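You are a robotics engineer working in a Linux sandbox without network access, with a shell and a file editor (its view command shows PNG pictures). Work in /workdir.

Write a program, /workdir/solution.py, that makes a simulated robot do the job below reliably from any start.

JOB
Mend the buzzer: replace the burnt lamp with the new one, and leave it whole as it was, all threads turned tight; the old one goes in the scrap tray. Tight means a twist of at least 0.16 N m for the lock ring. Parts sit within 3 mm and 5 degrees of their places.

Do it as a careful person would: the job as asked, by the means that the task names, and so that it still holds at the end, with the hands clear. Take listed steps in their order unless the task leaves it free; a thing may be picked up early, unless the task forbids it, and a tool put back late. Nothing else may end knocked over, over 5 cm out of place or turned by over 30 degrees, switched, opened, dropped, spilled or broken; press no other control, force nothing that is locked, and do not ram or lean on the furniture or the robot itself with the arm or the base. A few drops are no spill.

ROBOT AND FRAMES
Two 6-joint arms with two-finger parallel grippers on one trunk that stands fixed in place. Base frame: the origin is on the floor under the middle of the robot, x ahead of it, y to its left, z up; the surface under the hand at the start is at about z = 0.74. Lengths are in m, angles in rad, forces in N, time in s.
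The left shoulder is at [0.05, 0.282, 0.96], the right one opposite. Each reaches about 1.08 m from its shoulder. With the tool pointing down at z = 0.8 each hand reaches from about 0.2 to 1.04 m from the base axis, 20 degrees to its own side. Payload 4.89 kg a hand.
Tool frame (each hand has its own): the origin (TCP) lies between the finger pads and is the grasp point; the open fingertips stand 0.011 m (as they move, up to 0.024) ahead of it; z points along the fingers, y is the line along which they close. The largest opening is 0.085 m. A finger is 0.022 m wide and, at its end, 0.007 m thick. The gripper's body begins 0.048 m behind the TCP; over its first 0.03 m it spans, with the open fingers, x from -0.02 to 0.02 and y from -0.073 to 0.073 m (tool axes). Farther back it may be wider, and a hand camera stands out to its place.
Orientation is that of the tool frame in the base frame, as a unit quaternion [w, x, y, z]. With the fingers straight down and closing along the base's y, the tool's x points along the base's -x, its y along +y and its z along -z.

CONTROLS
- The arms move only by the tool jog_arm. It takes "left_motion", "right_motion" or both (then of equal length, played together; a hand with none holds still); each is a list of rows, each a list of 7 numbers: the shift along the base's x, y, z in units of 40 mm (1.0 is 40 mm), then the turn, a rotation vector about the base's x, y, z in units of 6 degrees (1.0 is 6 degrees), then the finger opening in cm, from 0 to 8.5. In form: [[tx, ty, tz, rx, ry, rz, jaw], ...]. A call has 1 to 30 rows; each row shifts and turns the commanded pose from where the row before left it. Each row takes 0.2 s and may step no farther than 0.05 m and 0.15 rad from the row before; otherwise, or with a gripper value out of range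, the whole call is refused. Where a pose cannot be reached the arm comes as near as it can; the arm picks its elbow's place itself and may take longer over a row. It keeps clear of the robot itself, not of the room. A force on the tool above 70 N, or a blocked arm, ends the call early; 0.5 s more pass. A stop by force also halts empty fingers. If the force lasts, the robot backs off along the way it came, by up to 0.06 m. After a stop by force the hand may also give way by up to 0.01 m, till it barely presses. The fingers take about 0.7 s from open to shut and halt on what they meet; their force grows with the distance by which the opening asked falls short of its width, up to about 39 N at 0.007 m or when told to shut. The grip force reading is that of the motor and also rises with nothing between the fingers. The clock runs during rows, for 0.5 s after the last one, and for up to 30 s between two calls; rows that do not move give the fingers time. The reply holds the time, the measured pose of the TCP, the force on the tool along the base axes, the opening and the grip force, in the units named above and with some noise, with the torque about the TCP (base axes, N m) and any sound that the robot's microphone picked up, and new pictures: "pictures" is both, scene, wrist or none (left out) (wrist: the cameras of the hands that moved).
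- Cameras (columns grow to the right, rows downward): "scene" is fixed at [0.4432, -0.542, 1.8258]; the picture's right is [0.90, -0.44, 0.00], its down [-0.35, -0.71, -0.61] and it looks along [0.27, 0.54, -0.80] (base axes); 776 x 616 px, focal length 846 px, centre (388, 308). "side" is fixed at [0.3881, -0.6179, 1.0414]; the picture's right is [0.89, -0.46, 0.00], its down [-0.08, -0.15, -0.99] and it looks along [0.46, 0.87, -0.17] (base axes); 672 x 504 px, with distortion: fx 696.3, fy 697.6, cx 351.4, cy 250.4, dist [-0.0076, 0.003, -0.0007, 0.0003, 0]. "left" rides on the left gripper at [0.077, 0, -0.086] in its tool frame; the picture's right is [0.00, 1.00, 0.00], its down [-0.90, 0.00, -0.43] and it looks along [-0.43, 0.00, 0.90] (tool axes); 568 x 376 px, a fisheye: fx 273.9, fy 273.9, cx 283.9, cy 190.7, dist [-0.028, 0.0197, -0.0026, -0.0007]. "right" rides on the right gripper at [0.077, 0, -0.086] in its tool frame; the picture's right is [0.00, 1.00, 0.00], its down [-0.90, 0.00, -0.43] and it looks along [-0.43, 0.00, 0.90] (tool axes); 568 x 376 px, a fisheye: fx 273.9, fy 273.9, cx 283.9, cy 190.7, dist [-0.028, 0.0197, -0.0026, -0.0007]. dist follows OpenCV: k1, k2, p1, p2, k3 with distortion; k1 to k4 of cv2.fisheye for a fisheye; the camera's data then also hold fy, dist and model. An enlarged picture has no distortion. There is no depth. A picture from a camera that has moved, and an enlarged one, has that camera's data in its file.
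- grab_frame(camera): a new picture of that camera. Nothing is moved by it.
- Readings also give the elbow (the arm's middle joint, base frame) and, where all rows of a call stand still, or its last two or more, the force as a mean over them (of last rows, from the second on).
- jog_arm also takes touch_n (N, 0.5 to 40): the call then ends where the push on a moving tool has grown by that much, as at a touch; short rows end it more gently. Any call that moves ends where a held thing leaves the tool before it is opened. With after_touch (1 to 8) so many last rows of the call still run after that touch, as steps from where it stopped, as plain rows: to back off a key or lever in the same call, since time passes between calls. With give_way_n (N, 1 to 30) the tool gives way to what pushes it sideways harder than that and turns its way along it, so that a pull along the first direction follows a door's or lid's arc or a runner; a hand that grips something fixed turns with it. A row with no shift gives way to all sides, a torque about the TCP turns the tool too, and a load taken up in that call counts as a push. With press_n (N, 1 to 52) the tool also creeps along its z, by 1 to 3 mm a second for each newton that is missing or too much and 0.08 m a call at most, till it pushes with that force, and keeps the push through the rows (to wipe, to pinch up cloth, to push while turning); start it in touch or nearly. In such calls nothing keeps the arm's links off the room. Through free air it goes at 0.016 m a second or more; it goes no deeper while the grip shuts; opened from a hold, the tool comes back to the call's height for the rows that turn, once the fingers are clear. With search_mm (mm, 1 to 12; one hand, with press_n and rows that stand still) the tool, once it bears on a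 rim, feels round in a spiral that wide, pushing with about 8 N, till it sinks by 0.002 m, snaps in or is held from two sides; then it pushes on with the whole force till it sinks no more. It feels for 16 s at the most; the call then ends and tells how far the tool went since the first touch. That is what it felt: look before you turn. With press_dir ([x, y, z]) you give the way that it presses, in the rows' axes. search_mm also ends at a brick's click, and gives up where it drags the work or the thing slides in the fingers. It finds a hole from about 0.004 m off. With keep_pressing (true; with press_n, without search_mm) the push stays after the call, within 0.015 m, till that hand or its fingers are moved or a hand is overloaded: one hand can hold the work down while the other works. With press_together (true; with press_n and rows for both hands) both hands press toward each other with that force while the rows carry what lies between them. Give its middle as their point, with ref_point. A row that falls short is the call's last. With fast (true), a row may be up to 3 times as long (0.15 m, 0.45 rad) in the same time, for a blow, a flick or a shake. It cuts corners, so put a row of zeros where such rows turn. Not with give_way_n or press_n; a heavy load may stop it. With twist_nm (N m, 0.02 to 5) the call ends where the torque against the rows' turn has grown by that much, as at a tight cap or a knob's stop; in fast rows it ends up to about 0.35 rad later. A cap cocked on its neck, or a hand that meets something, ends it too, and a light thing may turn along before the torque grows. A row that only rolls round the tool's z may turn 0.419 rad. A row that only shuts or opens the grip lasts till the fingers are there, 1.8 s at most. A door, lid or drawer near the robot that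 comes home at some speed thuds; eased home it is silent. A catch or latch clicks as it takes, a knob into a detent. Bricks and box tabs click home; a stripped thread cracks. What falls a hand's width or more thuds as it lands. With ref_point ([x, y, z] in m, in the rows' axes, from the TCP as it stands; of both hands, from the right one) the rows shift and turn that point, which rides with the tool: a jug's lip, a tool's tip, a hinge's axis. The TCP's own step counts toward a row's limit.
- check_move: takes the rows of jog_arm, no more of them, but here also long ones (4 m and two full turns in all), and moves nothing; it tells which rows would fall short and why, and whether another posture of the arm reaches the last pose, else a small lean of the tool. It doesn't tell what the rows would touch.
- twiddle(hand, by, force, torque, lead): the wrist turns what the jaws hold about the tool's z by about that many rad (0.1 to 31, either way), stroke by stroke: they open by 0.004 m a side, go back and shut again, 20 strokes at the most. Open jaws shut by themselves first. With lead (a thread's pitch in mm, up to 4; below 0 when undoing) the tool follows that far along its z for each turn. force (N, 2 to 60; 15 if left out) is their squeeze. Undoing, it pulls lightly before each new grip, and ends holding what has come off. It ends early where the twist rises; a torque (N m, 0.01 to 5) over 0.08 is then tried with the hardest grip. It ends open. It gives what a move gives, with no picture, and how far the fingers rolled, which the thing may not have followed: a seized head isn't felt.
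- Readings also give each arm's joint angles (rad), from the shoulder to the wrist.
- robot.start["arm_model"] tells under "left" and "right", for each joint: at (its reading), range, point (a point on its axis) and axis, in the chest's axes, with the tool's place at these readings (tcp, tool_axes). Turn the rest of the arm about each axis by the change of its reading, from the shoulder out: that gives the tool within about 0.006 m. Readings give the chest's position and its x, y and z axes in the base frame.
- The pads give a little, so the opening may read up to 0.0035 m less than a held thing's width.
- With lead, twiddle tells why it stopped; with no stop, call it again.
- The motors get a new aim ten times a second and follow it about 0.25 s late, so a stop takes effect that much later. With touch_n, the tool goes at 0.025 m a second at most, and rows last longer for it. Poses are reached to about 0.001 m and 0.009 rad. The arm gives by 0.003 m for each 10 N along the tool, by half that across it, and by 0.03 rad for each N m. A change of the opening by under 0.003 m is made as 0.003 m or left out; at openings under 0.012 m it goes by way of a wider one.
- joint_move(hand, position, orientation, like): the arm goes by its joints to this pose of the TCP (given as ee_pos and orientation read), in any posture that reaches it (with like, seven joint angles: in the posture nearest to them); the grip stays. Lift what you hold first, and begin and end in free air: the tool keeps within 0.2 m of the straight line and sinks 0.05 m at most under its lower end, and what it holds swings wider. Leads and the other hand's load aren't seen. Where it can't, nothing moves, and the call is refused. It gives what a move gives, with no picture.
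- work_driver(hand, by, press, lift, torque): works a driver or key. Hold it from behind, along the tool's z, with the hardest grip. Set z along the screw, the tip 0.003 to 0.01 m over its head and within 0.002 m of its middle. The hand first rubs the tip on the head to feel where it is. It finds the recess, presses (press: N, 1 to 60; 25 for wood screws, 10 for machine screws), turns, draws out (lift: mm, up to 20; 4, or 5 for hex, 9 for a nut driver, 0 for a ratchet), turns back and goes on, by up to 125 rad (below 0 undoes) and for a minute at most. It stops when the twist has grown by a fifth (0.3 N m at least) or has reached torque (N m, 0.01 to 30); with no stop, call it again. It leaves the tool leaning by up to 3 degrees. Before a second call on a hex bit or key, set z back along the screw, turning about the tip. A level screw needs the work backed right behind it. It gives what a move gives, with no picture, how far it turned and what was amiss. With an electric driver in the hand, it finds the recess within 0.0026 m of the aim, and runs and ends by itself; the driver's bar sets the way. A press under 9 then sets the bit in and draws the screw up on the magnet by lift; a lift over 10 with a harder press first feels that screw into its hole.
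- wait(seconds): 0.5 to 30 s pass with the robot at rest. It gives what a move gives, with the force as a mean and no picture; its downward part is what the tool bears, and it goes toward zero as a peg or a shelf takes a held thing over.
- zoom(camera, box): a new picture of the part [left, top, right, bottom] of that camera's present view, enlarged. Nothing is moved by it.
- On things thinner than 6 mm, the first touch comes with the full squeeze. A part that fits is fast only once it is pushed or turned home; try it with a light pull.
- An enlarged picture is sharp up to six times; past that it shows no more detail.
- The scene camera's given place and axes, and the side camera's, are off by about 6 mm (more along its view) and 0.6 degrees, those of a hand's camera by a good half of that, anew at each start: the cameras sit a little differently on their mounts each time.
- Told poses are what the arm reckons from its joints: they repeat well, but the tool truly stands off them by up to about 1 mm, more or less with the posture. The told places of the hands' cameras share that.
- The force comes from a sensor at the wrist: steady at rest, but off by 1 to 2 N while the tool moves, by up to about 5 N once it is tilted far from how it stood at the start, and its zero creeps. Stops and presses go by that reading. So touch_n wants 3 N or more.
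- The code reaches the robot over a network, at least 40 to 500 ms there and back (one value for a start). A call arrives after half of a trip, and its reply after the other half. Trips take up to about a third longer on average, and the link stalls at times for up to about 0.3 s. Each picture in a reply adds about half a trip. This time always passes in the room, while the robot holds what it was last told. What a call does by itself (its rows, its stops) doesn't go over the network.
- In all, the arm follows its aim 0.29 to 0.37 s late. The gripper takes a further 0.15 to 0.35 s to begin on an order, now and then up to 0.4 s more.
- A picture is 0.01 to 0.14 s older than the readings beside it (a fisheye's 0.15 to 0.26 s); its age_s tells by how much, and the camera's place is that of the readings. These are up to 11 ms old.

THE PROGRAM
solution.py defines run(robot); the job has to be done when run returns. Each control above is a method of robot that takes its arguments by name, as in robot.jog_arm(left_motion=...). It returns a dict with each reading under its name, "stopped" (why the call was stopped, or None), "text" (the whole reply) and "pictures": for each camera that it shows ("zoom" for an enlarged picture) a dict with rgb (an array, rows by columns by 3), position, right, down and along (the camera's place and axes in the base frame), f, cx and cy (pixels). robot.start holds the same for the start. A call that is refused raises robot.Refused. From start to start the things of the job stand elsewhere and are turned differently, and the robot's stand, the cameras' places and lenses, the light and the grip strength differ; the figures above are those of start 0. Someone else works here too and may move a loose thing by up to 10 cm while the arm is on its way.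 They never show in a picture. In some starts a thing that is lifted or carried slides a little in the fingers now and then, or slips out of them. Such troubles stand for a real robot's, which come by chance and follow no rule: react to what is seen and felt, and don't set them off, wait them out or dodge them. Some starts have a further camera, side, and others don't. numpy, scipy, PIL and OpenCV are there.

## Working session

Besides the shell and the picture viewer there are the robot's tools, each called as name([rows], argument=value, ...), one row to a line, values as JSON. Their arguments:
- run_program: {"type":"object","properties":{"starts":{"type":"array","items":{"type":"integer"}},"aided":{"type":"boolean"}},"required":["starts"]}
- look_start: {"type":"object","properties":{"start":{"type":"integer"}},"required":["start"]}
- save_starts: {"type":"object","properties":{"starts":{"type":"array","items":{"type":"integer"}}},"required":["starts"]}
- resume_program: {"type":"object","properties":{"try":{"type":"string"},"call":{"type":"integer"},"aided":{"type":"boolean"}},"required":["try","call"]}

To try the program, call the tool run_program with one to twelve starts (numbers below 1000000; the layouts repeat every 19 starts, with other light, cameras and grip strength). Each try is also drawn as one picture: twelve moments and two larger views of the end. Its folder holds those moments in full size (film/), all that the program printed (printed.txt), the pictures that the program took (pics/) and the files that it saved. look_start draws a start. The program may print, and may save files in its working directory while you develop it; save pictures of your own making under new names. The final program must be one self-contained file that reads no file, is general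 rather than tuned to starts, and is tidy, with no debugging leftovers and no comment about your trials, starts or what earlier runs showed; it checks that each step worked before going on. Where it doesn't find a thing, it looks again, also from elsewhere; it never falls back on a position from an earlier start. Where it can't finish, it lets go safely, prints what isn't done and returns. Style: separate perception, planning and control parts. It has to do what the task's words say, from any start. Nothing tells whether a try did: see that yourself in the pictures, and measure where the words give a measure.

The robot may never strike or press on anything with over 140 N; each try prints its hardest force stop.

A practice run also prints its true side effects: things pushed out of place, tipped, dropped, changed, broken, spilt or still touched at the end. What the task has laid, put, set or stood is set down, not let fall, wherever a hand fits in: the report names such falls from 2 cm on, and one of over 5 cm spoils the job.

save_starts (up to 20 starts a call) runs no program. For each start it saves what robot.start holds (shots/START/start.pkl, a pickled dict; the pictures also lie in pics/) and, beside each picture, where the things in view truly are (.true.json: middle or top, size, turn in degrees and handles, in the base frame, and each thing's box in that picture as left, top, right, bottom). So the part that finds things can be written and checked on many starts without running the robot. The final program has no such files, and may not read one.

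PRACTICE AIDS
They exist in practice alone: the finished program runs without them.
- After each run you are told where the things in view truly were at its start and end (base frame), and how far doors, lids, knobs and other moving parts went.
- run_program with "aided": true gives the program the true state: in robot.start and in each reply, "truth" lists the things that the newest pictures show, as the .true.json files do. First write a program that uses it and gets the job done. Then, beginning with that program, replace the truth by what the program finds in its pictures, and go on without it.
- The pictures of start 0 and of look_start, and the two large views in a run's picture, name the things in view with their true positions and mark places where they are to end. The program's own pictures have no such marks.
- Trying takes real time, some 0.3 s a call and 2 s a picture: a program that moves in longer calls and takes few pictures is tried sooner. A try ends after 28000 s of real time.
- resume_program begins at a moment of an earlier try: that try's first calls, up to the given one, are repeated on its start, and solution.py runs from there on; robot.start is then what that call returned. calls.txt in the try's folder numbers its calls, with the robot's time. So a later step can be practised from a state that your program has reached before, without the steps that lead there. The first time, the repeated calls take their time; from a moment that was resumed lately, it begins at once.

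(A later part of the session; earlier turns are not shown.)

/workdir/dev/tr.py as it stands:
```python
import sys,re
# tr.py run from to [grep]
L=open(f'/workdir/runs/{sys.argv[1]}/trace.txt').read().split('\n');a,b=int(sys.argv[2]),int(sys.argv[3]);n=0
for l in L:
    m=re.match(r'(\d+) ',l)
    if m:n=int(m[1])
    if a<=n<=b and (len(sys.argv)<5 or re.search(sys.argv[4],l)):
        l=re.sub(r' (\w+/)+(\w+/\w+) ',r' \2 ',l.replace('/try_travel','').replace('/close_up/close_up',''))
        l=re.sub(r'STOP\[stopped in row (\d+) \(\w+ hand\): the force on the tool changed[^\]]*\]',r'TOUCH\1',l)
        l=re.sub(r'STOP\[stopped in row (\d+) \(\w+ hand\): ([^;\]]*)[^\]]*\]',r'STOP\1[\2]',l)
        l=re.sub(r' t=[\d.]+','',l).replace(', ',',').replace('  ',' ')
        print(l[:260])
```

```bash
cd /workdir; n=$(grep "passed its limit" runs/029_start1009/trace.txt | cut -d' ' -f1); python3 dev/tr.py 029_start1009 $((n-8)) $((n+2)) | cut -c1-230; echo; python3 dev/tr.py 029_start1015 268 465 'match|strays|===|SHORT' | cut -c1-200
```

```text
196 take/check_loose pic#31
  match_near new lamp pics[31] q=0.77 at [0.6188 0.0582 0.7477] tilt=90 head=-129 vs believed [ 0.1 0.4 -0. ] 0.1deg err=[0.8 0.2 0.7] truetilt=90 (0.4s)
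197 take/move L p=[0.6155,0.0537,0.8156] yaw=51 lean=0 F=[-0.1,-0.7,0.7] Tz=0.02 w=0.0304 g=0.0
198 take/feel L p=[0.6154,0.0537,0.7634] yaw=51 lean=0 F=[-0.3,-0.5,0.9] Tz=0.02 w=0.0304 g=0.1 TOUCH16
199 take/withdraw L p=[0.6154,0.0533,0.7647] yaw=51 lean=0 F=[-0.4,-0.5,-0.2] Tz=0.01 w=0.0304 g=0.0
200 grip/set_jaw L p=[0.6154,0.0533,0.7647] yaw=51 lean=0 F=[-0.7,-0.6,-0.1] Tz=0.01 w=0.0147 g=44.9 >> new lamp[0.619,0.057,0.747]y141.0t90
201 pick_up/withdraw L p=[0.6158,0.0532,0.7795] yaw=51 lean=0 F=[0.1,-0.3,-0.4] Tz=0.01 w=0.0147 g=44.3 >> new lamp[0.619,0.057,0.762]y141.0t90
203 g/move L p=[0.7319,0.0002,0.891] yaw=0 lean=0 F=[-0.3,-0.1,-0.1] Tz=0.0 w=0.0147 g=44.5 >> new lamp[0.737,0.0,0.875]y90.0t90
204 g/feel L p=[0.7318,0.0,0.8216] yaw=-0 lean=0 F=[-0.3,-0.2,1.2] Tz=0.01 w=0.0147 g=45.3 STOP20[the force on the tool passed its limit at 70 N (the reading] >> new lamp[0.737,0.0,0.806]y89.0t90
205 g/feel R p=[0.5489,-0.3602,1.0204] yaw=-0 lean=0 F=[0.2,0.0,-0.5] Tz=-0.01 w=0.0 g=36.1 >> new lamp[0.737,0.0,0.805]y90.0t90
206 release/set_jaw L p=[0.7321,0.0002,0.8208] yaw=-0 lean=0 F=[0.4,-0.2,0.0] Tz=0.02 w=0.0297 g=0.0 >> new lamp[0.737,0.0,0.803]y90.0t90

=== AWK -> [0.76,0.228,0.762] 96
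  strays [(0.757,0.228,2337)]
  match_loose red dome pics[48,49] q=0.70 at [0.7593 0.2277 0.762 ] tilt=96 head=-21 err=[-0.7 -0.3 -0. ] truetilt=96 (1.4s)
=== Step: put the dome on
=== Setback: no hand can get at the red dome
  strays [(0.757,0.229,2112),(0.908,-0.01,31),(0.967,-0.042,475),(1.036,-0.065,50),(1.089,-0.048,125)]
  match_loose red dome pics[55,56] q=0.69 at [0.7592 0.2275 0.7631] tilt=96 head=-21 err=[-0.8 -0.5 1.1] truetilt=96 (1.4s)
=== Step: put the dome on
=== Setback: no hand can get at the red dome
  strays [(0.627,0.052,987),(0.757,0.229,2387),(0.964,-0.504,1687)]
  match_loose lock ring pics[78,79] q=0.41 at [0.6287 0.0502 0.7471] tilt=0 head=0 err=[-0.3 0.2 -0.9] truetilt=0 (5.1s)
  match_loose lock ring pics[80,81] q=0.17 at [0.7588 0.2279 0.7605] tilt=0 head=0 err=[129.8 177.9 12.5] truetilt=0 (4.8s)
  match_loose lock ring pics[82,83] q=0.13 at [0.7734 0.0655 0.8253] tilt=90 head=121 err=[144.4 15.5 77.3] truetilt=0 (9.2s)
  match_loose lock ring pics[84,85] q=0.15 at [ 0.7577 -0.0294 0.8063] tilt=90 head=-88 err=[128.7 -79.4 58.3] truetilt=0 (9.2s)
  match_loose lock ring pics[86,87] q=0.16 at [0.7849 0.0472 0.7867] tilt=0 head=0 err=[155.9 -2.8 38.7] truetilt=0 (10.3s)
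  match_loose lock ring pics[88,89] q=0.12 at [0.8365 0.1025 0.8063] tilt=90 head=1 err=[207.5 52.5 58.3] truetilt=0 (10.6s)
  match_loose lock ring pics[90,91] q=0.30 at [0.85  0.0266 0.7811] tilt=125 head=-180 err=[221. -23.4 33.1] truetilt=0 (9.4s)
  match_loose lock ring pics[92,93] q=0.12 at [ 0.7378 -0.135  0.7885] tilt=90 head=-179 err=[ 108.8 -185.  40.5] truetilt=0 (14.6s)
  match_loose lock ring pics[94,95] q=0.00 at [ 0.9802 -0.5216 0.7695] tilt=90 head=-179 err=[ 351.2 -571.6  21.5] truetilt=0 (5.0s)
  match_loose lock ring pics[96,97] q=0.15 at [0.7715 0.2347 0.7725] tilt=90 head=-119 err=[142.5 184.7 24.5] truetilt=0 (14.6s)
  match_loose red dome pics[98,99] q=0.72 at [0.7593 0.228 0.7612] tilt=96 head=-21 err=[-0.7 -0. -0.8] truetilt=96 (1.3s)
  match_loose burnt lamp pics[100,101] q=0.50 at [0.8181 0.2705 0.7513] tilt=90 head=29 err=[-0.9 -0.5 -0.7] truetilt=90 (21.3s)
=== Step: put the dome on
=== Setback: no hand can get at the red dome
```

```bash
cd /workdir && python3 dev/tr.py 029_start1013 200 294 'match|===|grip/|release|lower|pick_up' | cut -c1-210 | head -50; echo;  python3 dev/tr.py 029_start1020 378 391 | cut -c1-210; python3 dev/tr.py 029_start1013 495 560 'match|===|STOP|grip/' | head -14| cut -c1-200
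```

```text
=== AWK -> [0.75,-0.042,0.79] 58
  match_loose new lamp pics[37,38] q=0.74 at [ 0.7499 -0.0428 0.7895] tilt=59 head=11 err=[-0.1 -0.8 -0.5] truetilt=58 (8.2s)
=== Step: clear the buzzer of a fallen part
  match_near new lamp pics[39] q=0.68 at [ 0.7496 -0.0427 0.79 ] tilt=59 head=11 vs believed [-0.3 0.1 0.5] 0.4deg err=[-0.4 -0.7 -0. ] truetilt=58 (0.5s)
233 grip/set_jaw R p=[0.7389,-0.042,0.8021] yaw=11 lean=0 F=[-5.1,6.0,0.9] Tz=0.17 w=0.0176 g=27.2 >> new lamp[0.749,-0.038,0.786]y121.0t90
234 pick_up/withdraw R p=[0.7411,-0.0447,0.8171] yaw=11 lean=0 F=[-0.5,-0.6,-0.9] Tz=-0.03 w=0.0148 g=27.3 >> new lamp[0.752,-0.042,0.801]y100.0t91 buzzer base[0.79,-0.053,0.768]y-90.0t0
239 release/set_jaw R p=[0.6371,-0.1698,0.7737] yaw=0 lean=32 F=[0.2,-0.9,1.2] Tz=-0.07 w=0.0302 g=0.1 >> new lamp[0.635,-0.169,0.748]y90.0t90
  match_near new lamp pics[40] q=0.77 at [ 0.6338 -0.1699 0.7472] tilt=90 head=-1 vs believed [-5.9 -0.1 0.3] 0.7deg err=[-1.2 -0.9 -0.8] truetilt=90 (0.5s)
=== Step: put the new lamp in
  match_near new lamp pics[41] q=0.71 at [ 0.6341 -0.1698 0.7476] tilt=90 head=-0 vs believed [0.2 0.1 0.3] 0.1deg err=[-0.9 -0.8 -0.4] truetilt=90 (0.4s)
248 grip/set_jaw R p=[0.6533,-0.1697,0.7656] yaw=0 lean=45 F=[0.4,-0.9,2.0] Tz=-0.11 w=0.0148 g=26.8 >> new lamp[0.635,-0.169,0.747]y90.0t90
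249 pick_up/withdraw R p=[0.6531,-0.1698,0.7806] yaw=0 lean=45 F=[0.6,-1.6,0.7] Tz=-0.21 w=0.0148 g=26.7 >> new lamp[0.634,-0.169,0.763]y90.0t90
  match_held new lamp pics[42] q=0.78 at [ 0.7861 -0.0524 0.8285] tilt=2 head=67 vs believed [ 0.4 -1.4 0.4] 2.4deg err=[ 0.1 -2.4 -0.5] truetilt=0 (0.5s)
254 lower/feel R p=[0.7843,-0.0686,0.8328] yaw=90 lean=45 F=[0.2,0.3,0.1] Tz=0.01 w=0.0148 g=26.8 TOUCH6 >> new lamp[0.784,-0.05,0.814]y-153.0t0
255 lower/feel R p=[0.7843,-0.0685,0.8328] yaw=90 lean=45 F=[0.1,0.5,-0.5] Tz=0.01 w=0.0148 g=26.8
256 lower/feel R p=[0.7845,-0.0687,0.8328] yaw=90 lean=45 F=[0.5,1.1,0.6] Tz=0.04 w=0.0148 g=26.8 TOUCH5 >> new lamp[0.785,-0.05,0.814]y-153.0t0
257 lower/feel R p=[0.7845,-0.0688,0.8329] yaw=90 lean=45 F=[0.3,0.3,0.6] Tz=0.03 w=0.0148 g=27.0
  match_held new lamp pics[43] q=0.78 at [ 0.7844 -0.0522 0.8282] tilt=2 head=66 vs believed [ 0.3 -1.4 0.3] 2.4deg err=[ 0.4 -2.2 -0.8] truetilt=0 (0.5s)
261 lower/feel R p=[0.7846,-0.0692,0.8329] yaw=90 lean=45 F=[0.2,0.7,0.9] Tz=0.0 w=0.0148 g=26.5 TOUCH6 >> new lamp[0.785,-0.051,0.814]y-154.0t1
262 lower/feel R p=[0.7845,-0.0692,0.8329] yaw=90 lean=45 F=[0.1,0.7,0.0] Tz=0.01 w=0.0148 g=26.5
263 lower/feel R p=[0.7849,-0.0696,0.8326] yaw=90 lean=46 F=[0.4,0.5,-0.1] Tz=0.04 w=0.0148 g=26.8 TOUCH5
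264 lower/feel R p=[0.7848,-0.0694,0.8327] yaw=90 lean=45 F=[0.2,0.8,-0.2] Tz=0.04 w=0.0148 g=27.2
  match_held new lamp pics[44] q=0.77 at [ 0.784 -0.0518 0.8285] tilt=2 head=60 vs believed [ 0.2 -1.1 0.2] 2.5deg err=[ 0. -1.8 -0.5] truetilt=1 (0.5s)
268 lower/feel R p=[0.7849,-0.0657,0.8325] yaw=90 lean=45 F=[-0.1,0.8,0.2] Tz=0.0 w=0.0148 g=27.1 TOUCH6 >> new lamp[0.785,-0.047,0.814]y-154.0t0
269 lower/feel R p=[0.7849,-0.0657,0.8325] yaw=90 lean=45 F=[0.0,0.4,0.3] Tz=0.01 w=0.0148 g=27.1
270 lower/feel R p=[0.785,-0.066,0.8325] yaw=90 lean=45 F=[0.7,0.2,0.9] Tz=0.04 w=0.0148 g=26.9 TOUCH5
271 lower/feel R p=[0.785,-0.0659,0.8325] yaw=90 lean=45 F=[0.5,0.5,-0.2] Tz=0.07 w=0.0148 g=26.8
  match_held new lamp pics[45] q=0.79 at [ 0.7841 -0.0496 0.8285] tilt=2 head=95 vs believed [-0.4 -1.3 0.2] 2.4deg err=[-0.9 -2.6 -0.5] truetilt=0 (0.5s)
275 lower/feel R p=[0.7844,-0.0717,0.8327] yaw=90 lean=45 F=[0.1,0.9,0.8] Tz=-0.01 w=0.0148 g=26.8 TOUCH6 >> new lamp[0.785,-0.053,0.814]y-153.0t1
276 lower/feel R p=[0.7844,-0.0717,0.8327] yaw=90 lean=45 F=[-0.1,0.8,-0.1] Tz=-0.01 w=0.0148 g=26.5
277 lower/feel R p=[0.784,-0.0718,0.8326] yaw=90 lean=45 F=[0.6,0.5,0.9] Tz=0.03 w=0.0148 g=26.3 TOUCH4 >> new lamp[0.784,-0.053,0.814]y-153.0t0
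278 lower/feel R p=[0.7848,-0.0712,0.8327] yaw=90 lean=45 F=[0.3,0.5,0.0] Tz=0.02 w=0.0148 g=26.8 >> new lamp[0.785,-0.053,0.814]y-153.0t0
  match_held new lamp pics[46] q=0.79 at [ 0.7842 -0.0552 0.8289] tilt=2 head=100 vs believed [-0.3 -1.8 0.3] 2.4deg err=[ 0.2 -2.2 -0.1] truetilt=0 (0.5s)
282 lower/feel R p=[0.787,-0.0686,0.8327] yaw=90 lean=45 F=[0.2,0.5,0.8] Tz=0.02 w=0.0148 g=26.5 TOUCH6 >> new lamp[0.787,-0.05,0.814]y-153.0t1
283 lower/feel R p=[0.787,-0.0686,0.8327] yaw=90 lean=45 F=[0.1,0.3,-0.4] Tz=0.02 w=0.0148 g=26.8
284 lower/feel R p=[0.7871,-0.0689,0.8326] yaw=91 lean=45 F=[0.2,0.4,0.8] Tz=0.02 w=0.0148 g=26.7 TOUCH5
285 lower/feel R p=[0.787,-0.0687,0.8326] yaw=91 lean=45 F=[0.2,0.0,-0.2] Tz=0.03 w=0.0148 g=26.0
  match_held new lamp pics[47] q=0.74 at [ 0.7871 -0.0517 0.8282] tilt=3 head=99 vs believed [-0.1 -1.1 0.4] 2.8deg err=[ 0.1 -1.7 -0.8] truetilt=0 (0.5s)
290 lower/feel R p=[0.782,-0.0689,0.8327] yaw=90 lean=45 F=[0.8,0.2,0.9] Tz=0.08 w=0.0148 g=27.1 TOUCH6 >> new lamp[0.782,-0.05,0.814]y-153.0t1
291 lower/feel R p=[0.782,-0.0689,0.8327] yaw=90 lean=45 F=[0.1,0.1,-0.1] Tz=0.02 w=0.0148 g=26.7
292 lower/feel R p=[0.782,-0.0693,0.8325] yaw=90 lean=46 F=[0.0,-0.1,0.9] Tz=0.01 w=0.0148 g=26.9 TOUCH5
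293 lower/feel R p=[0.7818,-0.0691,0.8327] yaw=90 lean=45 F=[-0.3,0.6,0.5] Tz=0.0 w=0.0148 g=26.6
=== Setback: the new lamp does not go down onto its place

379 travel/move L p=[0.5501,0.36,1.0207] yaw=0 lean=0 F=[0.6,-0.1,-0.1] Tz=0.0 w=0.0852 g=0.1
380 take/set_jaw R p=[0.5502,-0.3602,1.0209] yaw=-0 lean=0 F=[-0.6,0.1,1.0] Tz=0.01 w=0.0804 g=0.1
382 take/move R p=[0.6444,0.0095,0.8345] yaw=-0 lean=0 F=[-0.3,-1.2,1.6] Tz=0.01 w=0.0804 g=0.0
383 take/check_loose pic#67
  match_near lock ring pics[67] q=0.59 at [0.6443 0.0097 0.7699] tilt=90 head=-0 vs believed [ 0.4 0.3 -0.4] 0.0deg err=[ 0.3 -0.3 -0.1] truetilt=90 (0.5s)
384 take/move R p=[0.6443,0.0094,0.8345] yaw=-0 lean=0 F=[-0.4,-0.8,1.5] Tz=0.01 w=0.0804 g=0.1
385 take/feel R p=[0.644,0.0096,0.7845] yaw=-0 lean=0 F=[0.0,-0.5,1.5] Tz=0.01 w=0.0804 g=0.1
386 grip/set_jaw R p=[0.6439,0.0097,0.7853] yaw=-0 lean=0 F=[0.1,0.4,1.9] Tz=0.01 w=0.0576 g=45.3
387 pick_up/withdraw R p=[0.644,0.0099,0.8] yaw=-0 lean=0 F=[0.0,-0.6,0.9] Tz=0.0 w=0.0576 g=44.2 >> lock ring[0.644,0.01,0.784]y90.0t90
389 lay_down/move R p=[0.5727,-0.0051,0.8202] yaw=0 lean=0 F=[0.0,0.0,0.6] Tz=0.0 w=0.0309 g=2.6 STOP5[the held thing left the tool] >> lock ring[0.576,0.019,0.748]y74.0t0
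390 lay_down/move R p=[0.5726,-0.005,0.8203] yaw=0 lean=0 F=[0.0,-0.3,0.6] Tz=0.0 w=0.0 g=32.1
=== Setback: the lock ring slipped out of the fingers
391 back_out/withdraw R p=[0.5721,-0.0052,0.8952] yaw=0 lean=0 F=[0.3,-0.4,1.2] Tz=0.0 w=0.0 g=32.4
  match_near lock ring pics[96] q=0.58 at [ 0.6301 -0.0505 0.7472] tilt=0 head=0 vs believed [ 0.2 0.2 -0.1] 0.0deg err=[ 0.1 -0.5 -0.8] truetilt=0 (0.2s)
498 grip/set_jaw R p=[0.6304,-0.0505,0.7623] yaw=-0 lean=0 F=[0.1,-0.4,0.9] Tz=-0.02 w=0.0576 g=26.8 >> lock ring[0.63,-0.049,0.749]y135.0t0
499 pick_up/withdraw R p=[0.6305,-0.0502,0.778] yaw=-0 lean=0 F=[0.4,-0.7,2.0] Tz=-0.03 w=0.0468 g=0.0 STOP4[the held thing left the tool] >> lock ring[0.631,-0.049,0.748]y132.0t0
=== Setback: the lock ring slipped out of the fingers
  match_loose lock ring pics[102,103] q=0.44 at [ 0.631 -0.0301 0.7466] tilt=0 head=0 err=[-0. -1.1 -1.4] truetilt=0 (5.0s)
=== Step: put the lock ring on
  match_near lock ring pics[104] q=0.59 at [ 0.6311 -0.0302 0.7468] tilt=0 head=0 vs believed [ 0.2 -0.  0.2] 0.0deg err=[ 0.1 -1.2 -1.2] truetilt=0 (0.2s)
532 grip/set_jaw R p=[0.6313,-0.0301,0.7591] yaw=0 lean=0 F=[-0.4,-0.7,4.1] Tz=0.01 w=0.0583 g=26.6 >> lock ring[0.631,-0.029,0.749]y132.0t0
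  match_held lock ring pics[106] q=0.72 at [ 0.7887 -0.0536 0.8559] tilt=0 head=-19 vs believed [-0.5 0.1 0.7] 0.4deg err=[-0.3 -0.6 -1.1] truetilt=0 (0.4s)
539 lower/feel R p=[0.7904,-0.0535,0.8062] yaw=0 lean=0 F=[0.4,0.0,1.5] Tz=0.01 w=0.058 g=25.8 TOUCH17 >> new lamp[0.79,-0.052,0.804]y-151.0t0 lock ring[0.79,-0.052,0.796]y132.0t0 buzzer base[0.79,-0.
=== Step: turn the lock ring tight
553 brace/feel L p=[0.7465,0.0193,0.8019] yaw=-90 lean=45 F=[-0.2,0.6,1.1] Tz=0.01 w=0.0 g=21.5 TOUCH8
557 grip/set_jaw R p=[0.7891,-0.0529,0.8065] yaw=135 lean=0 F=[2.4,-0.7,1.9] Tz=-0.02 w=0.0598 g=18.1
```

```bash
cd /workdir && wc -l src/*.py && cat dev/build.sh
```

```text
  376 src/a_model.py
   78 src/b0_view.py
  219 src/b1_table.py
   79 src/b2_base.py
  273 src/b3_parts.py
  291 src/c_planning.py
  186 src/d_control.py
  613 src/e_job.py
 2115 total
#!/bin/sh
cd /workdir; cat src/*.py "$@" > solution.py; python3 -c "import solution" && wc -l solution.py
```

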